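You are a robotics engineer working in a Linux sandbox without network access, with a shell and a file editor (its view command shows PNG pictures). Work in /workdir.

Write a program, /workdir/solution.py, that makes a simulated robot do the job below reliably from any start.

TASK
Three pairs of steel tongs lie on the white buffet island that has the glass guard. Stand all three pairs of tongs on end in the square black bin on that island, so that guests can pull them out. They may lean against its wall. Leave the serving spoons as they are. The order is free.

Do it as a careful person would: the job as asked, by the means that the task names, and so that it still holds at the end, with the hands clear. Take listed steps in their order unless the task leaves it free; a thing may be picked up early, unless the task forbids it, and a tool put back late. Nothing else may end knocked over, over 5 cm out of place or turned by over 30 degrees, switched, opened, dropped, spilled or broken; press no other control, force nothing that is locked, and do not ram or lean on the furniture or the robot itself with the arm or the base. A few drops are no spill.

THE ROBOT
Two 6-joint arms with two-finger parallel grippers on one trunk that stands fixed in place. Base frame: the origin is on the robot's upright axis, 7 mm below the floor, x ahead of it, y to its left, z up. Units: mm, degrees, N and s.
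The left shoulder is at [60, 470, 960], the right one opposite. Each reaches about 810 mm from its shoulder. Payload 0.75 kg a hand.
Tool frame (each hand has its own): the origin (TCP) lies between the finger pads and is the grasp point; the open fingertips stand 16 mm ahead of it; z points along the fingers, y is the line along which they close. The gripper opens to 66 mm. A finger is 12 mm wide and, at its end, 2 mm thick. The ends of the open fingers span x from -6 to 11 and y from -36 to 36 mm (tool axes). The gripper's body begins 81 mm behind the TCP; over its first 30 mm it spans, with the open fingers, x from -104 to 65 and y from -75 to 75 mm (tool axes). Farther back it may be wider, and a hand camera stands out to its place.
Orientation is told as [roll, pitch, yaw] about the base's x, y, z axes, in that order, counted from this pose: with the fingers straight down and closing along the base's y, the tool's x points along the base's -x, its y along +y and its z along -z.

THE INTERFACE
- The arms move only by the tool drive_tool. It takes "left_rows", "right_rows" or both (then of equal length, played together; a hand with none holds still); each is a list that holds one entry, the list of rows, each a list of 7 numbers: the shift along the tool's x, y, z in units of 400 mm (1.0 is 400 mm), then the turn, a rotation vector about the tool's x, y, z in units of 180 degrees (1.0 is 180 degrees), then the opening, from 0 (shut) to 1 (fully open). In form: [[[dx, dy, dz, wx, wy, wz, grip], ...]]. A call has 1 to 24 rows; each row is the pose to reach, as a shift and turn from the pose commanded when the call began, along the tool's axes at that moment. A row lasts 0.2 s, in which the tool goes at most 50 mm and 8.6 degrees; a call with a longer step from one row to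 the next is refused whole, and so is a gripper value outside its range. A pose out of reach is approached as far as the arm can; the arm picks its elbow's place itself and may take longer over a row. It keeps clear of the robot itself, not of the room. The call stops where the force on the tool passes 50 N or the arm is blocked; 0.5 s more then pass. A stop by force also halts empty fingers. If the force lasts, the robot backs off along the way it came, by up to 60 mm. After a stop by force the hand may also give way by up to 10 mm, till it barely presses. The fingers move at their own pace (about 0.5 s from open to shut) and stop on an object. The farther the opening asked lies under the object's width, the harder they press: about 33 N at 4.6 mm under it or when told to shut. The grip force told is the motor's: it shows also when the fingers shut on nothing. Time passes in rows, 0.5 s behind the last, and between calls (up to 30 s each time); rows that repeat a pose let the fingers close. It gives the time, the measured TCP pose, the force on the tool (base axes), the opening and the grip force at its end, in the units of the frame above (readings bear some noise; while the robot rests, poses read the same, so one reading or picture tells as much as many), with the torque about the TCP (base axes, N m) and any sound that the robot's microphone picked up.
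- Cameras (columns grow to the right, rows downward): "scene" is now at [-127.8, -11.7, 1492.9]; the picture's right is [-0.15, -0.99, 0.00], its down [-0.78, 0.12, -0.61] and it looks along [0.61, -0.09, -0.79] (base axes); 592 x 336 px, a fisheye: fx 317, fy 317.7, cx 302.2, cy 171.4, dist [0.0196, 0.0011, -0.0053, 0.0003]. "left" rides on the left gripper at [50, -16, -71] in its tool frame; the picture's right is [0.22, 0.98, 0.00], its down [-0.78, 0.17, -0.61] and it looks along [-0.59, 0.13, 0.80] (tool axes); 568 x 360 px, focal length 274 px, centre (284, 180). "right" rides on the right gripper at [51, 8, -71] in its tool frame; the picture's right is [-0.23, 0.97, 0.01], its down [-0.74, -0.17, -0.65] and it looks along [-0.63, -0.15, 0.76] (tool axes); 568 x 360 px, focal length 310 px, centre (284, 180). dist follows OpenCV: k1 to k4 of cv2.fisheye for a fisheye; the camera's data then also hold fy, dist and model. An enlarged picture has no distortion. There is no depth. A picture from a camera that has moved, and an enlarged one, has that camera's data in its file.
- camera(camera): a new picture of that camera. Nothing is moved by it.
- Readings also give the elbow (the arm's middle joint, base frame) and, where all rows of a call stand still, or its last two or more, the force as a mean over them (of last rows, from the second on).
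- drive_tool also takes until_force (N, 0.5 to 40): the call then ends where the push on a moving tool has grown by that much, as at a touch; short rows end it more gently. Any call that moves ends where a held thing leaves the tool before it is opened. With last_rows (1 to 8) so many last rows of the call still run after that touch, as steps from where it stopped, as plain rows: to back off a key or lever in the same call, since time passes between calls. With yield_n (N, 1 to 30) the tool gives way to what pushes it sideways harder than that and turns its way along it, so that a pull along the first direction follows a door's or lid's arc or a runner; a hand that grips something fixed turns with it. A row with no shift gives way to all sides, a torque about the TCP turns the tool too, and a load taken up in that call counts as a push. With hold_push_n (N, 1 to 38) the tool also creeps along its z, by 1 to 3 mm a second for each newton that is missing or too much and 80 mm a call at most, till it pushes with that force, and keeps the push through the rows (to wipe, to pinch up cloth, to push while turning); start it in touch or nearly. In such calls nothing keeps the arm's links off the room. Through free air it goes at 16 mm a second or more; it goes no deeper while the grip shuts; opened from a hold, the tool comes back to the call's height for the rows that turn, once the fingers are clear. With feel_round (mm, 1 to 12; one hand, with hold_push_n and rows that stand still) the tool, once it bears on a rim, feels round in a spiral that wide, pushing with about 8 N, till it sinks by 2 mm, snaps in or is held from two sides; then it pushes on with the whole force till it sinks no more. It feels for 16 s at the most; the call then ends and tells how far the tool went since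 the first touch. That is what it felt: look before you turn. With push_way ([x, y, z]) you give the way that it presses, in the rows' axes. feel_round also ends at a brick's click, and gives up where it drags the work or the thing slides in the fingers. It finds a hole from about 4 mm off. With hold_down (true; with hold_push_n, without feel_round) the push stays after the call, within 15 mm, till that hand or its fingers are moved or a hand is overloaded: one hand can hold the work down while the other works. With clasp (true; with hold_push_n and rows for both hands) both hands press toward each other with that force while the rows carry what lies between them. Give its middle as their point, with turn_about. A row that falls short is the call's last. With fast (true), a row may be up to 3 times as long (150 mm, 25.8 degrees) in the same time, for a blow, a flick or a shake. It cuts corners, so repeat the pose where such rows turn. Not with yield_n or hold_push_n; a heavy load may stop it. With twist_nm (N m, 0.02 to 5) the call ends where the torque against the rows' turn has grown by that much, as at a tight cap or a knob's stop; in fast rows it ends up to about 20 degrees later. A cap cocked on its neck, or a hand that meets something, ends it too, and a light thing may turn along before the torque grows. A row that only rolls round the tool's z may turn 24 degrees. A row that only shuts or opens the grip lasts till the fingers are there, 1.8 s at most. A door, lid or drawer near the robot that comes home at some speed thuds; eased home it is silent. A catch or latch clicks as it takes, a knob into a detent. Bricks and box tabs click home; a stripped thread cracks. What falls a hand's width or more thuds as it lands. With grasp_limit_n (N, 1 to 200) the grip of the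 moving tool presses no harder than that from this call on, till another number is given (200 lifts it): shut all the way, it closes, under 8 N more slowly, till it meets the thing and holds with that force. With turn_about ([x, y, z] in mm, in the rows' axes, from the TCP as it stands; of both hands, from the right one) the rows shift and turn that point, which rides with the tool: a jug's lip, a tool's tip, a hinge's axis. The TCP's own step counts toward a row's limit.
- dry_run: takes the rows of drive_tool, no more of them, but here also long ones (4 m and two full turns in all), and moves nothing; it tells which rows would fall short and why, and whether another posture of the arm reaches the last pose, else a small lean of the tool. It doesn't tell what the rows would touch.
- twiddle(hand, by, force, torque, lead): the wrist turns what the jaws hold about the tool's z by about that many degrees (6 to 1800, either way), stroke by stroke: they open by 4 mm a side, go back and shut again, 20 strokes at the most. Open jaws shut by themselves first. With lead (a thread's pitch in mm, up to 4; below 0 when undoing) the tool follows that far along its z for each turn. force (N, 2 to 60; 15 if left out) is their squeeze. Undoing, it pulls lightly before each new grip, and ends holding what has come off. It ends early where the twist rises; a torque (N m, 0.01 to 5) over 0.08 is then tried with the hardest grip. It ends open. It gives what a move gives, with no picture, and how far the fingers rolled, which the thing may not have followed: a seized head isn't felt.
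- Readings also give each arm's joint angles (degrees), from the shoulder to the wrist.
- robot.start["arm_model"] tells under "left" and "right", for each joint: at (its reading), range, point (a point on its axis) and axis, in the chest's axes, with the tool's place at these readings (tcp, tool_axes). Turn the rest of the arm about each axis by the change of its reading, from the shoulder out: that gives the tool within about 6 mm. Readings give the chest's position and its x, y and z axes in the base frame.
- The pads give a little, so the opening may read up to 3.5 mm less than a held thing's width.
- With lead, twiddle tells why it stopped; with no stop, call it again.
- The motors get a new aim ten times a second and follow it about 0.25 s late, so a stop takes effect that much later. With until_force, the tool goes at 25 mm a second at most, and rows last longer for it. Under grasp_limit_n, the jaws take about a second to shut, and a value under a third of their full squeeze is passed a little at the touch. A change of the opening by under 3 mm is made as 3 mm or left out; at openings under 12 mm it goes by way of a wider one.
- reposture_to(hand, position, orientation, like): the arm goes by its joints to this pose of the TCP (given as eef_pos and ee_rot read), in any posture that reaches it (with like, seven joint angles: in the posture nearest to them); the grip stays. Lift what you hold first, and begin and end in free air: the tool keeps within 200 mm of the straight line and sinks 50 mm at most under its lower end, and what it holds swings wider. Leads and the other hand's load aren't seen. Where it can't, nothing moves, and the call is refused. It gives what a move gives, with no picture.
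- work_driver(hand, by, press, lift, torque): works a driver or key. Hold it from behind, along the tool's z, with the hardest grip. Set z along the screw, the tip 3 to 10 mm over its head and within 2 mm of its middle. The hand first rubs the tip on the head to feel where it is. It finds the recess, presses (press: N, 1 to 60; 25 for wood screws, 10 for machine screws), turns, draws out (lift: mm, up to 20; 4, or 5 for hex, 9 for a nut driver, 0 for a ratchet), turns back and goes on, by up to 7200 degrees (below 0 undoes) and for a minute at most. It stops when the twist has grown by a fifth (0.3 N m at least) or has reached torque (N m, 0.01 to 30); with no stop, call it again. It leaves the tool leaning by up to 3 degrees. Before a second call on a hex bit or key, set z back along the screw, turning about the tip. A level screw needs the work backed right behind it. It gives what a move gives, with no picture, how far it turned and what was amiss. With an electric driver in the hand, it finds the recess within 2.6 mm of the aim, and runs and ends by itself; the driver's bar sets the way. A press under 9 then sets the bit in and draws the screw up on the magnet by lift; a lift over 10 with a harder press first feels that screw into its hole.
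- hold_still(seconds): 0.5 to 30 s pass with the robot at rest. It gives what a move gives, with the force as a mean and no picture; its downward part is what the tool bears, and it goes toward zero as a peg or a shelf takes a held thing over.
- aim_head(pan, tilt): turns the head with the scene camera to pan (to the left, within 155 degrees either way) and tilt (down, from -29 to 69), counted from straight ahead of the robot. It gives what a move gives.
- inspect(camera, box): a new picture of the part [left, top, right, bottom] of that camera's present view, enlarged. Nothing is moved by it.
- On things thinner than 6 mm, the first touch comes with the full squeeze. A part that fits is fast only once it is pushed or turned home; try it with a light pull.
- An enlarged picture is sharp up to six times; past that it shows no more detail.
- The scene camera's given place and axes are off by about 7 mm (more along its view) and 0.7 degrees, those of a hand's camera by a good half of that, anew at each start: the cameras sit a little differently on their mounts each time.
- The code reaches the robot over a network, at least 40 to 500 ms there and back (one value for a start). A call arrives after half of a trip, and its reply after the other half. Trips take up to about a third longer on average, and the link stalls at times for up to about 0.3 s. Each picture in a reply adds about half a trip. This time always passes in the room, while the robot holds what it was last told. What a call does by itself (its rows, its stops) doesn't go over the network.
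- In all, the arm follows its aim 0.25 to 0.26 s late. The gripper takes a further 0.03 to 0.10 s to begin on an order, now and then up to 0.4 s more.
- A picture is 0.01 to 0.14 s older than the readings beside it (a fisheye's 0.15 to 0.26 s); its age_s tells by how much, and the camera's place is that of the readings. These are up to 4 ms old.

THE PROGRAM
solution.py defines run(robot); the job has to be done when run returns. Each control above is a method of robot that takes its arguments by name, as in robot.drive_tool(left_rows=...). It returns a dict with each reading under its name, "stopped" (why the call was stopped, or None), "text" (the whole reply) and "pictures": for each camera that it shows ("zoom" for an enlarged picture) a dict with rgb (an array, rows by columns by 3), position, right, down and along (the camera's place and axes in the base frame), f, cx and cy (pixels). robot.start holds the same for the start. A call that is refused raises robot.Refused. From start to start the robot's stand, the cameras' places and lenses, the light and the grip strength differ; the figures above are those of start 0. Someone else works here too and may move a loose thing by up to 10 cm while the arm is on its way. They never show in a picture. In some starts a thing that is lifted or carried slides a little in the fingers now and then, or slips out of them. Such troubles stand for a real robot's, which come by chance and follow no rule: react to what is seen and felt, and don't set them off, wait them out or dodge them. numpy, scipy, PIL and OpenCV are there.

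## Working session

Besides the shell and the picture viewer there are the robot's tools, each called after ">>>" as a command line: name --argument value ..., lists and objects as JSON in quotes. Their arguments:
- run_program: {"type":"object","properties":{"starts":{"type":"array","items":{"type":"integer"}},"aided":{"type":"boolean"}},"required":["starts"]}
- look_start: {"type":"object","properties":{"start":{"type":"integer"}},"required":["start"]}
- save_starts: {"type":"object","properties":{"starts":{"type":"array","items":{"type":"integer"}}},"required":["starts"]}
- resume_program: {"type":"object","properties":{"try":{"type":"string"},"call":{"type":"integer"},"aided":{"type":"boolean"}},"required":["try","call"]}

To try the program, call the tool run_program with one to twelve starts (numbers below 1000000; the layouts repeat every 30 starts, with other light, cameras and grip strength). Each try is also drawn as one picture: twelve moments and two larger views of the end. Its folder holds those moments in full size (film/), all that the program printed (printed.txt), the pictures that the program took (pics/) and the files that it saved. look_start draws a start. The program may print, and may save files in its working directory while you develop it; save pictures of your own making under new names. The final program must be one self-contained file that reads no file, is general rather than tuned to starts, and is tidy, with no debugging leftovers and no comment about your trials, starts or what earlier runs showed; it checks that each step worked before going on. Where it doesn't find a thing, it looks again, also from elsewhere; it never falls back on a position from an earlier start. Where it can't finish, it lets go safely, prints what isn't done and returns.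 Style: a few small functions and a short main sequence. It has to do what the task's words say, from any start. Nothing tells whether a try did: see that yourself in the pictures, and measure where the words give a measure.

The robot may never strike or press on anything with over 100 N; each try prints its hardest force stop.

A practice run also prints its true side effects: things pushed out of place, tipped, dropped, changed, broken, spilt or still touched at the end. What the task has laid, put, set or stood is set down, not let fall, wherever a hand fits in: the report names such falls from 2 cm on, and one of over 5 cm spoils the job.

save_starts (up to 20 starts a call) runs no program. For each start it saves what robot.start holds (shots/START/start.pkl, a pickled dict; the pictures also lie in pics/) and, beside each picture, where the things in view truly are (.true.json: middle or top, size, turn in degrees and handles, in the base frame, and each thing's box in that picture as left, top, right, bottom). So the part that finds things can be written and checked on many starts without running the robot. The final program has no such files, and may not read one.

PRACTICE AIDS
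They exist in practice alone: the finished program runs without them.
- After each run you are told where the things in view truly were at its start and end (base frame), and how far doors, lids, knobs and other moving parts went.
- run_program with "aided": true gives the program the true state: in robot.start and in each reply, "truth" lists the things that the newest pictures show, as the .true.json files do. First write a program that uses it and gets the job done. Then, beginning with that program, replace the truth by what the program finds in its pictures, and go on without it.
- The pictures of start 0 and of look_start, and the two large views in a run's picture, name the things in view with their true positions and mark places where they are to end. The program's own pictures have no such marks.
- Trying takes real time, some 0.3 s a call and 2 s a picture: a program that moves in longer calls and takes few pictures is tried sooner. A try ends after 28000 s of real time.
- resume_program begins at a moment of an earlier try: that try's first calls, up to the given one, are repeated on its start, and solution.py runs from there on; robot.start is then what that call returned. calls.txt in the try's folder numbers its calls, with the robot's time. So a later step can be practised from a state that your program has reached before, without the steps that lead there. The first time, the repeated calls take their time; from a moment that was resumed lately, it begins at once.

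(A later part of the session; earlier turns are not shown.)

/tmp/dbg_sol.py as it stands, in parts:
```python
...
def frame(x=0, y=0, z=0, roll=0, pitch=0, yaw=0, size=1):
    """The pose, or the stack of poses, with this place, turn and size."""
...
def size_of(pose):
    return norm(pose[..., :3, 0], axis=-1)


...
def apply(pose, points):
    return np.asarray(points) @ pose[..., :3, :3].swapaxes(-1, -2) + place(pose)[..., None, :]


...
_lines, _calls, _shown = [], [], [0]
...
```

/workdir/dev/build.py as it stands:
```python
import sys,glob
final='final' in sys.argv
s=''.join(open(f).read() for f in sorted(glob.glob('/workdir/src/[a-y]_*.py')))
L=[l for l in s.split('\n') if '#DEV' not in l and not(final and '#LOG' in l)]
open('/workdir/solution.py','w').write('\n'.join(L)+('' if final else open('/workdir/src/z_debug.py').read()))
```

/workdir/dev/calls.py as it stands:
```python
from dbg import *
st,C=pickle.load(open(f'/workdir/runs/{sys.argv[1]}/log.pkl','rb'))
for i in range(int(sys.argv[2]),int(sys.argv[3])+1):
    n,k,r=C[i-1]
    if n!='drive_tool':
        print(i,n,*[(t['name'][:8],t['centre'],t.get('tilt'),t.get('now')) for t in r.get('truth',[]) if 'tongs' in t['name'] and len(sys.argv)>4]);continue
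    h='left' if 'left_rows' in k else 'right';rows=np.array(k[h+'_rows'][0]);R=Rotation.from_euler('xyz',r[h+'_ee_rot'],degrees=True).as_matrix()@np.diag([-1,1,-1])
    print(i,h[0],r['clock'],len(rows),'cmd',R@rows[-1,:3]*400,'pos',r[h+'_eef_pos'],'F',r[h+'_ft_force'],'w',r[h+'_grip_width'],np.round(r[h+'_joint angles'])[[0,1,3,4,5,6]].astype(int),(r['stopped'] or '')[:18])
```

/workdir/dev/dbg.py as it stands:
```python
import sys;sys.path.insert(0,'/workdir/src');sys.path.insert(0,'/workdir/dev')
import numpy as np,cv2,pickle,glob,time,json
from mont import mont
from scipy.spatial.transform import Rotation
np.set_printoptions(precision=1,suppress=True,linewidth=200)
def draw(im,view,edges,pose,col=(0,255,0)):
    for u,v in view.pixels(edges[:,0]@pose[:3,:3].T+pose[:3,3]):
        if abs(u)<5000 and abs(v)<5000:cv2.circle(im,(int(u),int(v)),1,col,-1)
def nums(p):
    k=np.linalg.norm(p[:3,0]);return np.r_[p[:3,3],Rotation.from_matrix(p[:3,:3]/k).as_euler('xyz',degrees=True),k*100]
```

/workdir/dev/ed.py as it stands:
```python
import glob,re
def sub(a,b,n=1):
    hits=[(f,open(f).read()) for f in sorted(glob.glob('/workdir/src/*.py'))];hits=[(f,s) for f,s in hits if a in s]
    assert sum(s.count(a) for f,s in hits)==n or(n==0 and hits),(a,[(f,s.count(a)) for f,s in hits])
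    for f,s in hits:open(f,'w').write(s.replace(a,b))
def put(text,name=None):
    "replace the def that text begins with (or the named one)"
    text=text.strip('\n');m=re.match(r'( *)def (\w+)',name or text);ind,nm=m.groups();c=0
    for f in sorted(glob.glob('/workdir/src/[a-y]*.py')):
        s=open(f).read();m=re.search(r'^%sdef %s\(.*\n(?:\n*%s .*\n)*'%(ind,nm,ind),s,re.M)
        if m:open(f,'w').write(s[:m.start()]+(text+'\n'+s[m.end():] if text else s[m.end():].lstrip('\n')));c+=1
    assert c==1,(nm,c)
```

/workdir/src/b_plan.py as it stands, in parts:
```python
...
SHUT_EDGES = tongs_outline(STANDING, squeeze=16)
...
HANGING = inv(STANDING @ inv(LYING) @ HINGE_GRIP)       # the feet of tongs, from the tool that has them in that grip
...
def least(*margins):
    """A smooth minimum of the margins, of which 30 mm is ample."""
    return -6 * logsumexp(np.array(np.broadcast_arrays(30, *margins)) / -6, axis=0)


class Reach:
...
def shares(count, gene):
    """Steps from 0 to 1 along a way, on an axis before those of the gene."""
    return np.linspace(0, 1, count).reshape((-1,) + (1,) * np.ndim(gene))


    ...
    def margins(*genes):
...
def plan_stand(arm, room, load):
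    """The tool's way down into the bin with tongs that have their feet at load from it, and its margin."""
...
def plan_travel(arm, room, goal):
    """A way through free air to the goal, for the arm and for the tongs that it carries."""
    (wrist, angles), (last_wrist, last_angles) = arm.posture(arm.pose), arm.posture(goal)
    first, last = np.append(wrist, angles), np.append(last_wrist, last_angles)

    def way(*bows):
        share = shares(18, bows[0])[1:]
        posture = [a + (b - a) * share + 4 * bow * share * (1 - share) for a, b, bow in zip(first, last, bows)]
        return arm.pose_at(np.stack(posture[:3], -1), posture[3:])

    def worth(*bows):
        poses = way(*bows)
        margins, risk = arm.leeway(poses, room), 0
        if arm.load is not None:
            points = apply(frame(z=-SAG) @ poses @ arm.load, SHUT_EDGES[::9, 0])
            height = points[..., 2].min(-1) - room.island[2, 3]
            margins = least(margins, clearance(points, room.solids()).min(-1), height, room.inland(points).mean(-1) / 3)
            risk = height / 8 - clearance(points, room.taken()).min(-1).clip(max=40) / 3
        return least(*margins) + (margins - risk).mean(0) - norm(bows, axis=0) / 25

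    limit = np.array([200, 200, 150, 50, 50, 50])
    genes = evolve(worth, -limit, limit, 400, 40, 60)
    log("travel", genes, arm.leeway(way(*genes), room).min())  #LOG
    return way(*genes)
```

>>> run_program --starts '[132,133,134,135,136,137,138,139,140,141,142,143]' --aided true

```text
start 132: the program ran to its end; ended at 476 s after 254 calls; force stops 0; side effects: none; picture: runs/022_start132/film.png
truly, at the start (base frame, mm): pastry tongs middle [410.0, 7.0, 918.0], turned 68.0 degrees; left peel bin middle [540.0, -67.0, 971.0], turned -45.0 degrees; pastry tongs middle [523.0, 82.0, 918.0], turned 44.0 degrees; pastry tongs middle [658.0, 60.0, 918.0], turned 44.0 degrees
truly, at the end (base frame, mm): pastry tongs middle [570.0, -49.0, 995.0], turned 123.0 degrees; left peel bin middle [540.0, -67.0, 971.0], turned -45.0 degrees; pastry tongs middle [545.0, -62.0, 996.0], turned 121.0 degrees; pastry tongs middle [522.0, -94.0, 995.0], turned 119.0 degrees
truly, parts that move: tongs arm turns from 0 (shut) to 16 (open) degrees: -0 at the start, -0 to -0 on the way, -0 at the end; tongs arm turns from 0 (shut) to 16 (open) degrees: -0 at the start, -0 to -0 on the way, -0 at the end; tongs arm turns from 0 (shut) to 16 (open) degrees: -0 at the start, -0 to -0 on the way, -0 at the end; tongs arm turns from 0 (shut) to 16 (open) degrees: -0 at the start, -0 to -0 on the way, -0 at the end; tongs arm turns from 0 (shut) to 16 (open) degrees: -0 at the start, -0 to -0 on the way, -0 at the end; tongs arm turns from 0 (shut) to 16 (open) degrees: -0 at the start, -0 to -0 on the way, -0 at the end; tongs arm turns from 0 (shut) to 16 (open) degrees: -0 at the start, -0 to -0 on the way, -0 at the end; tongs arm turns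 from 0 (shut) to 16 (open) degrees: -0 at the start, -0 to -0 on the way, -0 at the end
A step has to be done again: the fingers haven't got the tongs.
A step has to be done again: the fingers haven't got the tongs.

start 133: the program ran to its end; ended at 419 s after 214 calls; force stops 0; side effects: none; picture: runs/022_start133/film.png
truly, at the start (base frame, mm): pastry tongs middle [493.0, -46.0, 906.0], turned 4.0 degrees; left peel bin middle [506.0, -200.0, 958.0], turned -81.0 degrees; pastry tongs middle [604.0, -72.0, 906.0], turned 4.0 degrees; pastry tongs middle [688.0, -175.0, 906.0], turned 5.0 degrees; tongs arm middle [530.0, -27.0, 907.0], turned to -0.0 degrees (shut 0.0, open 16.0)
truly, at the end (base frame, mm): pastry tongs middle [510.0, -170.0, 981.0], turned 65.0 degrees; left peel bin middle [491.0, -182.0, 958.0], turned -75.0 degrees; pastry tongs middle [498.0, -196.0, 981.0], turned 96.0 degrees; pastry tongs middle [469.0, -197.0, 982.0], turned 94.0 degrees; tongs arm middle [467.0, -163.0, 965.0], turned to 3.1 degrees (shut 0.0, open 16.0); tongs arm middle [494.0, -158.0, 964.0], turned to -0.0 degrees (shut 0.0, open 16.0)
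truly, parts that move: tongs arm turns from 0 (shut) to 16 (open) degrees: -0 at the start, -0 to -0 on the way, -0 at the end; tongs arm turns from 0 (shut) to 16 (open) degrees: -0 at the start, -0 to -0 on the way, -0 at the end; tongs arm turns from 0 (shut) to 16 (open) degrees: -0 at the start, -0 to -0 on the way, -0 at the end; tongs arm turns from 0 (shut) to 16 (open) degrees: -0 at the start, -0 to -0 on the way, -0 at the end; tongs arm turns from 0 (shut) to 16 (open) degrees: -0 at the start, -0 to -0 on the way, -0 at the end; tongs arm turns from 0 (shut) to 16 (open) degrees: -0 at the start, -0 to -0 on the way, -0 at the end; tongs arm turns from 0 (shut) to 16 (open) degrees: -0 at the start, -0 to -0 on the way, -0 at the end; tongs arm turns from 0 (shut) to 16 (open) degrees: -0 at the start, -0 to -0 on the way, -0 at the end

start 134: the program ran to its end; ended at 408 s after 199 calls; force stops 0; side effects: none; picture: runs/022_start134/film.png
truly, at the start (base frame, mm): pastry tongs middle [407.0, -202.0, 916.0], turned 10.0 degrees; left peel bin middle [445.0, -355.0, 968.0], turned -92.0 degrees; pastry tongs middle [526.0, -221.0, 916.0], turned 6.0 degrees; pastry tongs middle [617.0, -321.0, 916.0], turned 7.0 degrees; tongs arm middle [442.0, -178.0, 917.0], turned to -0.0 degrees (shut 0.0, open 16.0); tongs arm middle [563.0, -200.0, 917.0], turned to -0.0 degrees (shut 0.0, open 16.0)
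truly, at the end (base frame, mm): pastry tongs middle [491.0, -383.0, 992.0], turned 89.0 degrees; left peel bin middle [445.0, -355.0, 968.0], turned -92.0 degrees; pastry tongs middle [449.0, -370.0, 992.0], turned 90.0 degrees; pastry tongs middle [410.0, -372.0, 992.0], turned 83.0 degrees; tongs arm middle [415.0, -333.0, 975.0], turned to -0.0 degrees (shut 0.0, open 16.0); tongs arm middle [449.0, -332.0, 975.0], turned to -0.0 degrees (shut 0.0, open 16.0); tongs arm middle [491.0, -344.0, 975.0], turned to -0.0 degrees (shut 0.0, open 16.0)
truly, parts that move: tongs arm turns from 0 (shut) to 16 (open) degrees: -0 at the start, -0 to -0 on the way, -0 at the end; tongs arm turns from 0 (shut) to 16 (open) degrees: -0 at the start, -0 to -0 on the way, -0 at the end; tongs arm turns from 0 (shut) to 16 (open) degrees: -0 at the start, -0 to -0 on the way, -0 at the end; tongs arm turns from 0 (shut) to 16 (open) degrees: -0 at the start, -0 to -0 on the way, -0 at the end; tongs arm turns from 0 (shut) to 16 (open) degrees: -0 at the start, -0 to -0 on the way, -0 at the end; tongs arm turns from 0 (shut) to 16 (open) degrees: -0 at the start, -0 to -0 on the way, -0 at the end; tongs arm turns from 0 (shut) to 16 (open) degrees: -0 at the start, -0 to -0 on the way, -0 at the end; tongs arm turns from 0 (shut) to 16 (open) degrees: -0 at the start, -0 to -0 on the way, -0 at the end

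start 135: the program ran to its end; ended at 373 s after 195 calls; force stops 0; side effects: none; picture: runs/022_start135/film.png
truly, at the start (base frame, mm): pastry tongs middle [397.0, 103.0, 906.0], turned 44.0 degrees; left peel bin middle [501.0, 9.0, 955.0], turned -43.0 degrees; pastry tongs middle [489.0, 165.0, 906.0], turned 44.0 degrees; pastry tongs middle [624.0, 143.0, 906.0], turned 44.0 degrees; tongs arm middle [412.0, 139.0, 907.0], turned to -0.0 degrees (shut 0.0, open 16.0); tongs arm middle [504.0, 202.0, 907.0], turned to -0.0 degrees (shut 0.0, open 16.0)
truly, at the end (base frame, mm): pastry tongs middle [533.0, 28.0, 977.0], turned 137.0 degrees; left peel bin middle [501.0, 9.0, 955.0], turned -43.0 degrees; pastry tongs middle [518.0, -3.0, 977.0], turned 126.0 degrees; pastry tongs middle [490.0, -8.0, 977.0], turned 142.0 degrees
truly, parts that move: tongs arm turns from 0 (shut) to 16 (open) degrees: -0 at the start, -0 to -0 on the way, -0 at the end; tongs arm turns from 0 (shut) to 16 (open) degrees: -0 at the start, -0 to -0 on the way, -0 at the end; tongs arm turns from 0 (shut) to 16 (open) degrees: -0 at the start, -0 to -0 on the way, -0 at the end; tongs arm turns from 0 (shut) to 16 (open) degrees: -0 at the start, -0 to -0 on the way, -0 at the end; tongs arm turns from 0 (shut) to 16 (open) degrees: -0 at the start, -0 to -0 on the way, -0 at the end; tongs arm turns from 0 (shut) to 16 (open) degrees: -0 at the start, -0 to -0 on the way, -0 at the end; tongs arm turns from 0 (shut) to 16 (open) degrees: -0 at the start, -0 to -0 on the way, -0 at the end; tongs arm turns from 0 (shut) to 16 (open) degrees: -0 at the start, -0 to -0 on the way, -0 at the end
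A step has to be done again: the paddle has slipped out.

start 136: the program ran to its end; ended at 337 s after 184 calls; force stops 0; side effects: none; picture: runs/022_start136/film.png
truly, at the start (base frame, mm): pastry tongs middle [406.0, 163.0, 906.0], turned 48.0 degrees; left peel bin middle [512.0, 56.0, 955.0], turned -45.0 degrees; pastry tongs middle [490.0, 212.0, 906.0], turned 48.0 degrees; pastry tongs middle [626.0, 198.0, 906.0], turned 48.0 degrees; tongs arm middle [419.0, 201.0, 907.0], turned to -0.0 degrees (shut 0.0, open 16.0); tongs arm middle [503.0, 250.0, 907.0], turned to -0.0 degrees (shut 0.0, open 16.0)
truly, at the end (base frame, mm): pastry tongs middle [550.0, 76.0, 977.0], turned 131.0 degrees; left peel bin middle [515.0, 55.0, 955.0], turned -44.0 degrees; pastry tongs middle [534.0, 46.0, 977.0], turned 132.0 degrees; pastry tongs middle [507.0, 28.0, 977.0], turned 133.0 degrees
truly, parts that move: tongs arm turns from 0 (shut) to 16 (open) degrees: -0 at the start, -0 to -0 on the way, -0 at the end; tongs arm turns from 0 (shut) to 16 (open) degrees: -0 at the start, -0 to -0 on the way, -0 at the end; tongs arm turns from 0 (shut) to 16 (open) degrees: -0 at the start, -0 to -0 on the way, -0 at the end; tongs arm turns from 0 (shut) to 16 (open) degrees: -0 at the start, -0 to -0 on the way, -0 at the end; tongs arm turns from 0 (shut) to 16 (open) degrees: -0 at the start, -0 to -0 on the way, -0 at the end; tongs arm turns from 0 (shut) to 16 (open) degrees: -0 at the start, -0 to -0 on the way, -0 at the end; tongs arm turns from 0 (shut) to 16 (open) degrees: -0 at the start, -0 to -0 on the way, -0 at the end; tongs arm turns from 0 (shut) to 16 (open) degrees: -0 at the start, -0 to -0 on the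 way, -0 at the end

start 137: the program ran to its end; ended at 413 s after 204 calls; force stops 0; side effects: none; picture: runs/022_start137/film.png
truly, at the start (base frame, mm): pastry tongs middle [429.0, 24.0, 921.0], turned 41.0 degrees; left peel bin middle [519.0, -93.0, 972.0], turned -49.0 degrees; pastry tongs middle [520.0, 62.0, 921.0], turned 41.0 degrees; pastry tongs middle [652.0, 31.0, 921.0], turned 41.0 degrees
truly, at the end (base frame, mm): pastry tongs middle [542.0, -60.0, 995.0], turned 128.0 degrees; left peel bin middle [497.0, -68.0, 972.0], turned -50.0 degrees; pastry tongs middle [518.0, -75.0, 996.0], turned 128.0 degrees; pastry tongs middle [486.0, -98.0, 995.0], turned 124.0 degrees
truly, parts that move: tongs arm turns from 0 (shut) to 16 (open) degrees: -0 at the start, -0 to -0 on the way, -0 at the end; tongs arm turns from 0 (shut) to 16 (open) degrees: -0 at the start, -0 to -0 on the way, -0 at the end; tongs arm turns from 0 (shut) to 16 (open) degrees: -0 at the start, -0 to -0 on the way, -0 at the end; tongs arm turns from 0 (shut) to 16 (open) degrees: -0 at the start, -0 to -0 on the way, -0 at the end; tongs arm turns from 0 (shut) to 16 (open) degrees: -0 at the start, -0 to -0 on the way, -0 at the end; tongs arm turns from 0 (shut) to 16 (open) degrees: -0 at the start, -0 to -0 on the way, -0 at the end; tongs arm turns from 0 (shut) to 16 (open) degrees: -0 at the start, -0 to -0 on the way, -0 at the end; tongs arm turns from 0 (shut) to 16 (open) degrees: -0 at the start, -0 to -0 on the way, -0 at the end

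start 138: the program ran to its end; ended at 377 s after 188 calls; force stops 0; side effects: none; picture: runs/022_start138/film.png
truly, at the start (base frame, mm): pastry tongs middle [431.0, 125.0, 920.0], turned 44.0 degrees; left peel bin middle [542.0, 22.0, 969.0], turned -45.0 degrees; pastry tongs middle [523.0, 188.0, 920.0], turned 44.0 degrees; pastry tongs middle [657.0, 167.0, 920.0], turned 44.0 degrees; tongs arm middle [446.0, 162.0, 922.0], turned to -0.0 degrees (shut 0.0, open 16.0); tongs arm middle [538.0, 225.0, 922.0], turned to -0.0 degrees (shut 0.0, open 16.0)
truly, at the end (base frame, mm): pastry tongs middle [559.0, 40.0, 991.0], turned 114.0 degrees; left peel bin middle [542.0, 22.0, 969.0], turned -45.0 degrees; pastry tongs middle [559.0, 11.0, 991.0], turned 130.0 degrees; pastry tongs middle [539.0, -4.0, 991.0], turned 134.0 degrees
truly, parts that move: tongs arm turns from 0 (shut) to 16 (open) degrees: -0 at the start, -0 to -0 on the way, -0 at the end; tongs arm turns from 0 (shut) to 16 (open) degrees: -0 at the start, -0 to -0 on the way, -0 at the end; tongs arm turns from 0 (shut) to 16 (open) degrees: -0 at the start, -0 to -0 on the way, -0 at the end; tongs arm turns from 0 (shut) to 16 (open) degrees: -0 at the start, -0 to -0 on the way, -0 at the end; tongs arm turns from 0 (shut) to 16 (open) degrees: -0 at the start, -0 to -0 on the way, -0 at the end; tongs arm turns from 0 (shut) to 16 (open) degrees: -0 at the start, -0 to -0 on the way, -0 at the end; tongs arm turns from 0 (shut) to 16 (open) degrees: -0 at the start, -0 to -0 on the way, -0 at the end; tongs arm turns from 0 (shut) to 16 (open) degrees: -0 at the start, -0 to -0 on the way, -0 at the end

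start 139: the program ran to its end; ended at 363 s after 203 calls; force stops 0; side effects: none; picture: runs/022_start139/film.png
truly, at the start (base frame, mm): pastry tongs middle [428.0, 137.0, 911.0], turned 48.0 degrees; left peel bin middle [552.0, 34.0, 963.0], turned -40.0 degrees; pastry tongs middle [527.0, 195.0, 911.0], turned 48.0 degrees; pastry tongs middle [663.0, 182.0, 911.0], turned 48.0 degrees; tongs arm middle [441.0, 177.0, 912.0], turned to -0.0 degrees (shut 0.0, open 16.0); tongs arm middle [540.0, 235.0, 912.0], turned to -0.0 degrees (shut 0.0, open 16.0)
truly, at the end (base frame, mm): pastry tongs middle [596.0, 43.0, 986.0], turned 133.0 degrees; left peel bin middle [552.0, 34.0, 963.0], turned -40.0 degrees; pastry tongs middle [577.0, 29.0, 986.0], turned 133.0 degrees; pastry tongs middle [547.0, 5.0, 986.0], turned 129.0 degrees
truly, parts that move: tongs arm turns from 0 (shut) to 16 (open) degrees: -0 at the start, -0 to -0 on the way, -0 at the end; tongs arm turns from 0 (shut) to 16 (open) degrees: -0 at the start, -0 to -0 on the way, -0 at the end; tongs arm turns from 0 (shut) to 16 (open) degrees: -0 at the start, -0 to -0 on the way, -0 at the end; tongs arm turns from 0 (shut) to 16 (open) degrees: -0 at the start, -0 to -0 on the way, -0 at the end; tongs arm turns from 0 (shut) to 16 (open) degrees: -0 at the start, -0 to -0 on the way, -0 at the end; tongs arm turns from 0 (shut) to 16 (open) degrees: -0 at the start, -0 to -0 on the way, -0 at the end; tongs arm turns from 0 (shut) to 16 (open) degrees: -0 at the start, -0 to -0 on the way, -0 at the end; tongs arm turns from 0 (shut) to 16 (open) degrees: -0 at the start, -0 to -0 on the way, -0 at the end

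start 140: the program ran to its end; ended at 333 s after 186 calls; force stops 0; side effects: none; picture: runs/022_start140/film.png
truly, at the start (base frame, mm): pastry tongs middle [401.0, 128.0, 923.0], turned 50.0 degrees; left peel bin middle [509.0, 46.0, 972.0], turned -40.0 degrees; pastry tongs middle [487.0, 199.0, 923.0], turned 50.0 degrees; pastry tongs middle [623.0, 190.0, 923.0], turned 50.0 degrees; tongs arm middle [413.0, 166.0, 924.0], turned to -0.0 degrees (shut 0.0, open 16.0); tongs arm middle [498.0, 237.0, 924.0], turned to -0.0 degrees (shut 0.0, open 16.0)
truly, at the end (base frame, mm): pastry tongs middle [522.0, 63.0, 994.0], turned 115.0 degrees; left peel bin middle [509.0, 46.0, 972.0], turned -40.0 degrees; pastry tongs middle [522.0, 31.0, 994.0], turned 126.0 degrees; pastry tongs middle [500.0, 19.0, 994.0], turned 126.0 degrees
truly, parts that move: tongs arm turns from 0 (shut) to 16 (open) degrees: -0 at the start, -0 to -0 on the way, -0 at the end; tongs arm turns from 0 (shut) to 16 (open) degrees: -0 at the start, -0 to -0 on the way, -0 at the end; tongs arm turns from 0 (shut) to 16 (open) degrees: -0 at the start, -0 to -0 on the way, -0 at the end; tongs arm turns from 0 (shut) to 16 (open) degrees: -0 at the start, -0 to -0 on the way, -0 at the end; tongs arm turns from 0 (shut) to 16 (open) degrees: -0 at the start, -0 to -0 on the way, -0 at the end; tongs arm turns from 0 (shut) to 16 (open) degrees: -0 at the start, -0 to -0 on the way, -0 at the end; tongs arm turns from 0 (shut) to 16 (open) degrees: -0 at the start, -0 to -0 on the way, -0 at the end; tongs arm turns from 0 (shut) to 16 (open) degrees: -0 at the start, -0 to -0 on the way, -0 at the end

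start 141: the program ran to its end; ended at 347 s after 194 calls; force stops 0; side effects: none; picture: runs/022_start141/film.png
truly, at the start (base frame, mm): pastry tongs middle [419.0, 114.0, 916.0], turned 52.0 degrees; left peel bin middle [529.0, 26.0, 964.0], turned -33.0 degrees; pastry tongs middle [494.0, 182.0, 916.0], turned 51.0 degrees; pastry tongs middle [630.0, 177.0, 916.0], turned 52.0 degrees; tongs arm middle [428.0, 151.0, 918.0], turned to -0.0 degrees (shut 0.0, open 16.0); tongs arm middle [504.0, 219.0, 918.0], turned to -0.0 degrees (shut 0.0, open 16.0)
truly, at the end (base frame, mm): pastry tongs middle [563.0, 45.0, 985.0], turned 148.0 degrees; left peel bin middle [530.0, 26.0, 964.0], turned -33.0 degrees; pastry tongs middle [549.0, 24.0, 985.0], turned 149.0 degrees; pastry tongs middle [523.0, 4.0, 985.0], turned 149.0 degrees
truly, parts that move: tongs arm turns from 0 (shut) to 16 (open) degrees: -0 at the start, -0 to -0 on the way, -0 at the end; tongs arm turns from 0 (shut) to 16 (open) degrees: -0 at the start, -0 to -0 on the way, -0 at the end; tongs arm turns from 0 (shut) to 16 (open) degrees: -0 at the start, -0 to -0 on the way, -0 at the end; tongs arm turns from 0 (shut) to 16 (open) degrees: 0.2 at the start, 0.2 to 0.2 on the way, 0.2 at the end; tongs arm turns from 0 (shut) to 16 (open) degrees: -0 at the start, -0 to -0 on the way, -0 at the end; tongs arm turns from 0 (shut) to 16 (open) degrees: -0 at the start, -0 to -0 on the way, -0 at the end; tongs arm turns from 0 (shut) to 16 (open) degrees: -0 at the start, -0 to -0 on the way, -0 at the end; tongs arm turns from 0 (shut) to 16 (open) degrees: -0 at the start, -0 to -0 on the way, -0 at the end

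start 142: the program ran to its end; ended at 360 s after 205 calls; force stops 0; side effects: none; picture: runs/022_start142/film.png
truly, at the start (base frame, mm): pastry tongs middle [428.0, 81.0, 917.0], turned 38.0 degrees; left peel bin middle [518.0, -23.0, 966.0], turned -50.0 degrees; pastry tongs middle [516.0, 130.0, 917.0], turned 38.0 degrees; pastry tongs middle [646.0, 94.0, 917.0], turned 38.0 degrees; tongs arm middle [446.0, 115.0, 919.0], turned to -0.0 degrees (shut 0.0, open 16.0); tongs arm middle [534.0, 164.0, 919.0], turned to -0.0 degrees (shut 0.0, open 16.0)
truly, at the end (base frame, mm): pastry tongs middle [540.0, -8.0, 987.0], turned 123.0 degrees; left peel bin middle [502.0, -16.0, 966.0], turned -62.0 degrees; pastry tongs middle [522.0, -17.0, 988.0], turned 123.0 degrees; pastry tongs middle [490.0, -37.0, 987.0], turned 123.0 degrees
truly, parts that move: tongs arm turns from 0 (shut) to 16 (open) degrees: -0 at the start, -0 to -0 on the way, -0 at the end; tongs arm turns from 0 (shut) to 16 (open) degrees: -0 at the start, -0 to -0 on the way, -0 at the end; tongs arm turns from 0 (shut) to 16 (open) degrees: -0 at the start, -0 to -0 on the way, -0 at the end; tongs arm turns from 0 (shut) to 16 (open) degrees: -0 at the start, -0 to -0 on the way, -0 at the end; tongs arm turns from 0 (shut) to 16 (open) degrees: -0 at the start, -0 to -0 on the way, -0 at the end; tongs arm turns from 0 (shut) to 16 (open) degrees: -0 at the start, -0 to -0 on the way, -0 at the end; tongs arm turns from 0 (shut) to 16 (open) degrees: -0 at the start, -0 to -0 on the way, -0 at the end; tongs arm turns from 0 (shut) to 16 (open) degrees: -0 at the start, -0 to -0 on the way, -0 at the end
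A step has to be done again: the paddle has slipped out.

start 143: the program ran to its end; ended at 408 s after 194 calls; force stops 0; side effects: none; picture: runs/022_start143/film.png
truly, at the start (base frame, mm): pastry tongs middle [420.0, 28.0, 912.0], turned 39.0 degrees; left peel bin middle [523.0, -78.0, 961.0], turned -59.0 degrees; pastry tongs middle [517.0, 82.0, 912.0], turned 39.0 degrees; pastry tongs middle [649.0, 48.0, 912.0], turned 39.0 degrees
truly, at the end (base frame, mm): pastry tongs middle [561.0, -73.0, 983.0], turned 118.0 degrees; left peel bin middle [523.0, -78.0, 961.0], turned -59.0 degrees; pastry tongs middle [536.0, -84.0, 983.0], turned 117.0 degrees; pastry tongs middle [503.0, -101.0, 983.0], turned 109.0 degrees
truly, parts that move: tongs arm turns from 0 (shut) to 16 (open) degrees: -0 at the start, -0 to -0 on the way, -0 at the end; tongs arm turns from 0 (shut) to 16 (open) degrees: -0 at the start, -0 to -0 on the way, -0 at the end; tongs arm turns from 0 (shut) to 16 (open) degrees: -0 at the start, -0 to -0 on the way, -0 at the end; tongs arm turns from 0 (shut) to 16 (open) degrees: -0 at the start, -0 to -0 on the way, -0 at the end; tongs arm turns from 0 (shut) to 16 (open) degrees: -0 at the start, -0 to -0 on the way, -0 at the end; tongs arm turns from 0 (shut) to 16 (open) degrees: -0 at the start, -0 to -0 on the way, -0 at the end; tongs arm turns from 0 (shut) to 16 (open) degrees: -0 at the start, -0 to -0 on the way, -0 at the end; tongs arm turns from 0 (shut) to 16 (open) degrees: -0 at the start, -0 to -0 on the way, -0 at the end
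```

```bash
cd /workdir/dev; python3 rep.py '022_*'
```

```text
022_start132 254 tilts [0, 2, 0] bin moves [] min: bin 0.3 sight 0.7 hand 1.17 looks 3 lowers 12
      42    ! S stopped in row 2 (right hand): the held thing left the tool; the commanded pose is now the measured one
      42 SETBACK the fingers haven't got the tongs
     186    ! S stopped in row 3 (right hand): the held thing left the tool; the commanded pose is now the measured one
     186 SETBACK the fingers haven't got the tongs
022_start133 214 tilts [0, 0, 3] bin moves [(156, 23)] min: bin 0.26 sight 0.68 hand 1.11 looks 3 lowers 10
     174 bin [485 -177 893 0 0 104 94] 0.63 moved 24
022_start134 199 tilts [0, 0, 0] bin moves [] min: bin 0.36 sight 0.6 hand 1.16 looks 3 lowers 9
     151 search right [486 -451 1095 180 -40 -27 100] 29
022_start135 195 tilts [0, 0, 0] bin moves [] min: bin 0.32 sight 0.68 hand 1.08 looks 3 lowers 9
      19    ! S stopped in row 7 (left hand): the held thing left the tool; the commanded pose is now the measured one
      19 SETBACK the paddle has slipped out
022_start136 184 tilts [0, 0, 0] bin moves [(95, 2)] min: bin 0.3 sight 0.71 hand 1.1 looks 3 lowers 9
022_start137 204 tilts [0, 2, 0] bin moves [(49, 33)] min: bin 0.48 sight 0.72 hand 1.15 looks 4 lowers 9
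      47 in hand [-11 2 -4 1 -20 -2 95] 1.16 17
      52 bin [502 -66 913 0 0 129 94] 0.79 moved 33
      52 in hand [-12 3 -6 2 -18 -2 95] 1.24 17
022_start138 188 tilts [0, 0, 2] bin moves [] min: bin 0.25 sight 0.73 hand 1.07 looks 3 lowers 9
022_start139 203 tilts [0, 2, 0] bin moves [] min: bin 0.56 sight 0.65 hand 1.1 looks 3 lowers 10
022_start140 186 tilts [0, 0, 2] bin moves [] min: bin 0.45 sight 0.71 hand 1.09 looks 3 lowers 9
022_start141 194 tilts [0, 2, 0] bin moves [] min: bin 0.37 sight 0.73 hand 1.1 looks 3 lowers 9
022_start142 205 tilts [0, 2, 0] bin moves [(87, 3), (181, 36), (182, 19)] min: bin 0.37 sight 0.67 hand 1.13 looks 4 lowers 9
      73    ! S stopped in row 6 (left hand): the held thing left the tool; the commanded pose is now the measured one
      73 SETBACK the paddle has slipped out
     179 in hand [-8 -3 -1 2 -14 0 88] 1.27 15
     184 bin [509 -19 905 0 0 119 87] 0.66 moved 21
022_start143 194 tilts [0, 2, 0] bin moves [] min: bin 0.38 sight 0.7 hand 1.16 looks 3 lowers 9
```

```bash
cd /workdir/dev; awk '$1>=47 && $1<=52' ../runs/022_start137/out.txt | grep -v ' fit ' | cut -c1-100; python3 calls.py 022_start137 45 50; awk '$1>=179 && $1<=184' ../runs/022_start142/out.txt | grep -v ' fit ' | cut -c1-100; python3 calls.py 022_start142 177 182
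```

```text
 47 bin [523 -91 913 0 0 130 94] 0.80 moved 0.33
 47 in hand [-11 2 -4 1 -20 -2 95] 1.16 17
 47 stand plan right [1 -32 0 -2 13 17 185] 12
 47 travel [148 -93 -150 -21 -25 -48] 24
 50 settled 1.00 [0 -2 -3] [0 0 0]
 52 bin [502 -66 913 0 0 129 94] 0.79 moved 33
 52 in hand [-12 3 -6 2 -18 -2 95] 1.24 17
 52 stand plan right [-4 -32 0 -3 13 17 185] 11
45 r 96.1 2 cmd [  8.7  11.8 -26.6] pos [533.0, -87.4, 1244.8] F [-22.3, -18.7, -22.8] w 16.8 [39 27 31  0 67  0] 
46 camera
47 inspect
48 r 104.2 22 cmd [  39.5 -101.9  -32.3] pos [581.4, -167.6, 1149.0] F [-0.7, -1.1, -10.7] w 16.6 [ 32  26  47  -5  66 -16] 
49 r 105.6 3 cmd [-53.7  49.4  75.5] pos [514.2, -104.2, 1207.0] F [-5.1, -3.6, -12.1] w 16.6 [38 25 37  2 74 -1] 
50 r 106.8 2 cmd [-9.  -4.8 22.3] pos [506.2, -104.9, 1227.5] F [-0.5, -0.6, -11.2] w 16.6 [39 24 35  2 75  0] 
179 bin [528 -28 905 0 0 129 87] 0.67 moved 1.09
179 in hand [-8 -3 -1 2 -14 0 88] 1.27 15
179 stand plan right [-9 26 0 0 5 7 185] 10
179 travel [177 -94 -150 -12 -19 -50] 20
182 settled 1.00 [-1 -6 -1] [0 0 0]
184 bin [509 -19 905 0 0 119 87] 0.66 moved 21
184 in hand [-10 -4 -3 2 -12 0 88] 1.14 15
184 stand plan right [-16 26 0 0 3 7 185] 10
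177 r 318.2 1 cmd [-0.1  3.6 -9.6] pos [499.9, -46.8, 1217.4] F [3.9, 3.9, 7.4] w 15.2 [ 48  24  42 -16  61  18] 
178 camera
179 inspect
180 r 325.1 22 cmd [ 55.6 -82.2 -41.4] pos [560.0, -109.9, 1123.6] F [2.8, 1.9, -5.8] w 15.2 [ 39  30  44 -12  66  -5] 
181 r 326.2 3 cmd [-56.   50.   74.4] pos [494.7, -52.8, 1179.9] F [-0.6, -2.1, -9.0] w 15.2 [46 29 35 -8 73 10] 
182 r 327.2 2 cmd [-10.6  -2.2  26. ] pos [481.4, -49.1, 1204.5] F [1.1, 0.1, -9.1] w 15.2 [47 28 33 -8 74 12] 
```

```bash
cd /workdir/dev; python3 - <<'EOF'
from ed import *
sub("share = shares(18, bows[0])[1:]","share = shares(18, bows[0])")
sub("risk = height / 8 -","risk = abs(height - height[0]) / 8 -")
sub("return least(*margins) + (margins","return least(*margins[1:]) + (margins")
sub("    return way(*genes)\n","    return way(*genes)[1:]\n")
EOF
python3 build.py; cat >> /tmp/tp.py <<'EOF'
    for sw in (-15,-30,-55):
        a.pose=way[-1];a.load=frame(-10,0,0,pitch=sw,size=size_of(t))@HANGING;w2=plan_travel(a,room,plan_stand(a,room,a.load)[0][0]);P=apply(w2@a.load,SHUT_EDGES[::9,0])
        print(S._lines[-1],'h',apply(inv(room.island),P)[::2,...,2].min(1).astype(int))
EOF
python3 - < /tmp/tp.py | grep -E 'travel| h '; for d in ../runs/022_*; do grep -A3 -E 'width 1[0-9]$' $d/out.txt | grep travel | sed 's/.*travel//' | tr '\n' ' '; echo; done
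```

```text
  0 travel [-7 3 5 3 -2 3] 26 
 h [ 65  82  96 109 119 128 134 139 139 139 138 138 138 140 145 153 164] 
  0 travel [-6 -5 7 3 -4 -1] 27 h [181 188 192 193 191 187 181 173 164]
  0 travel [-7 -4 4 -1 -8 -2] 20 h [194 200 202 201 197 191 182 174 165]
  0 travel [-11 0 -1 -19 -16 -4] 15 h [228 230 232 232 227 215 198 180 166]
  0 travel [-5 16 2 43 -11 14] 19 
 h [ 56  65  69  69  70  74  81  91 102 114 125 136 146 155 164 173 187] 
  0 travel [3 -6 -29 -7 -20 -1] 19 h [211 215 219 220 217 211 203 194 187]
  0 travel [1 -8 -29 -12 -20 -5] 19 h [234 237 240 239 234 224 211 197 188]
  0 travel [-40 -2 -100 -50 -43 -37] -68 h [262 260 266 271 269 261 234 207 187]
 [25 2 11 -1 5 13] 15  [0 15 -9 34 -19 36] 18  [2 13 0 23 -24 48] 23 
 [18 53 8 27 -14 38] 29  [50 32 -2 15 -19 50] 30  [-4 -82 -7 -30 -20 -23] 27 
 [-11 16 14 29 -24 14] 29  [13 41 7 11 -19 50] 29  [19 -92 10 -14 -18 -20] 28 
 [-8 4 5 0 -7 11] 16  [5 6 -9 31 -26 40] 18  [-2 12 -11 24 -28 49] 18 
 [-24 4 -11 -4 -19 11] 9  [-3 20 -13 30 -21 43] 19  [0 14 -16 30 -25 46] 20 
 [18 16 1 26 -18 50] 30  [19 21 0 23 -19 50] 30 
 [-17 13 -9 -1 -13 7] 10  [0 5 -16 33 -26 40] 19  [6 -2 -18 31 -31 42] 19 
 [-12 -2 -9 1 -18 6] 7  [-6 18 -18 34 -23 36] 17  [-3 32 -28 32 -20 33] 23 
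 [-12 -2 -4 -1 -14 14] 10  [-6 14 -13 27 -24 48] 18  [0 15 -16 25 -25 50] 19 
 [-44 19 -84 19 -21 50] 11  [-5 9 -8 31 -23 42] 16  [-6 12 -10 28 -25 44] 16 
 [-15 6 7 36 -20 19] 16  [-4 6 -3 24 -23 50] 15 
 [-16 8 21 40 -11 20] 15  [-5 21 11 27 -16 46] 30  [11 19 7 21 -15 50] 30 
```

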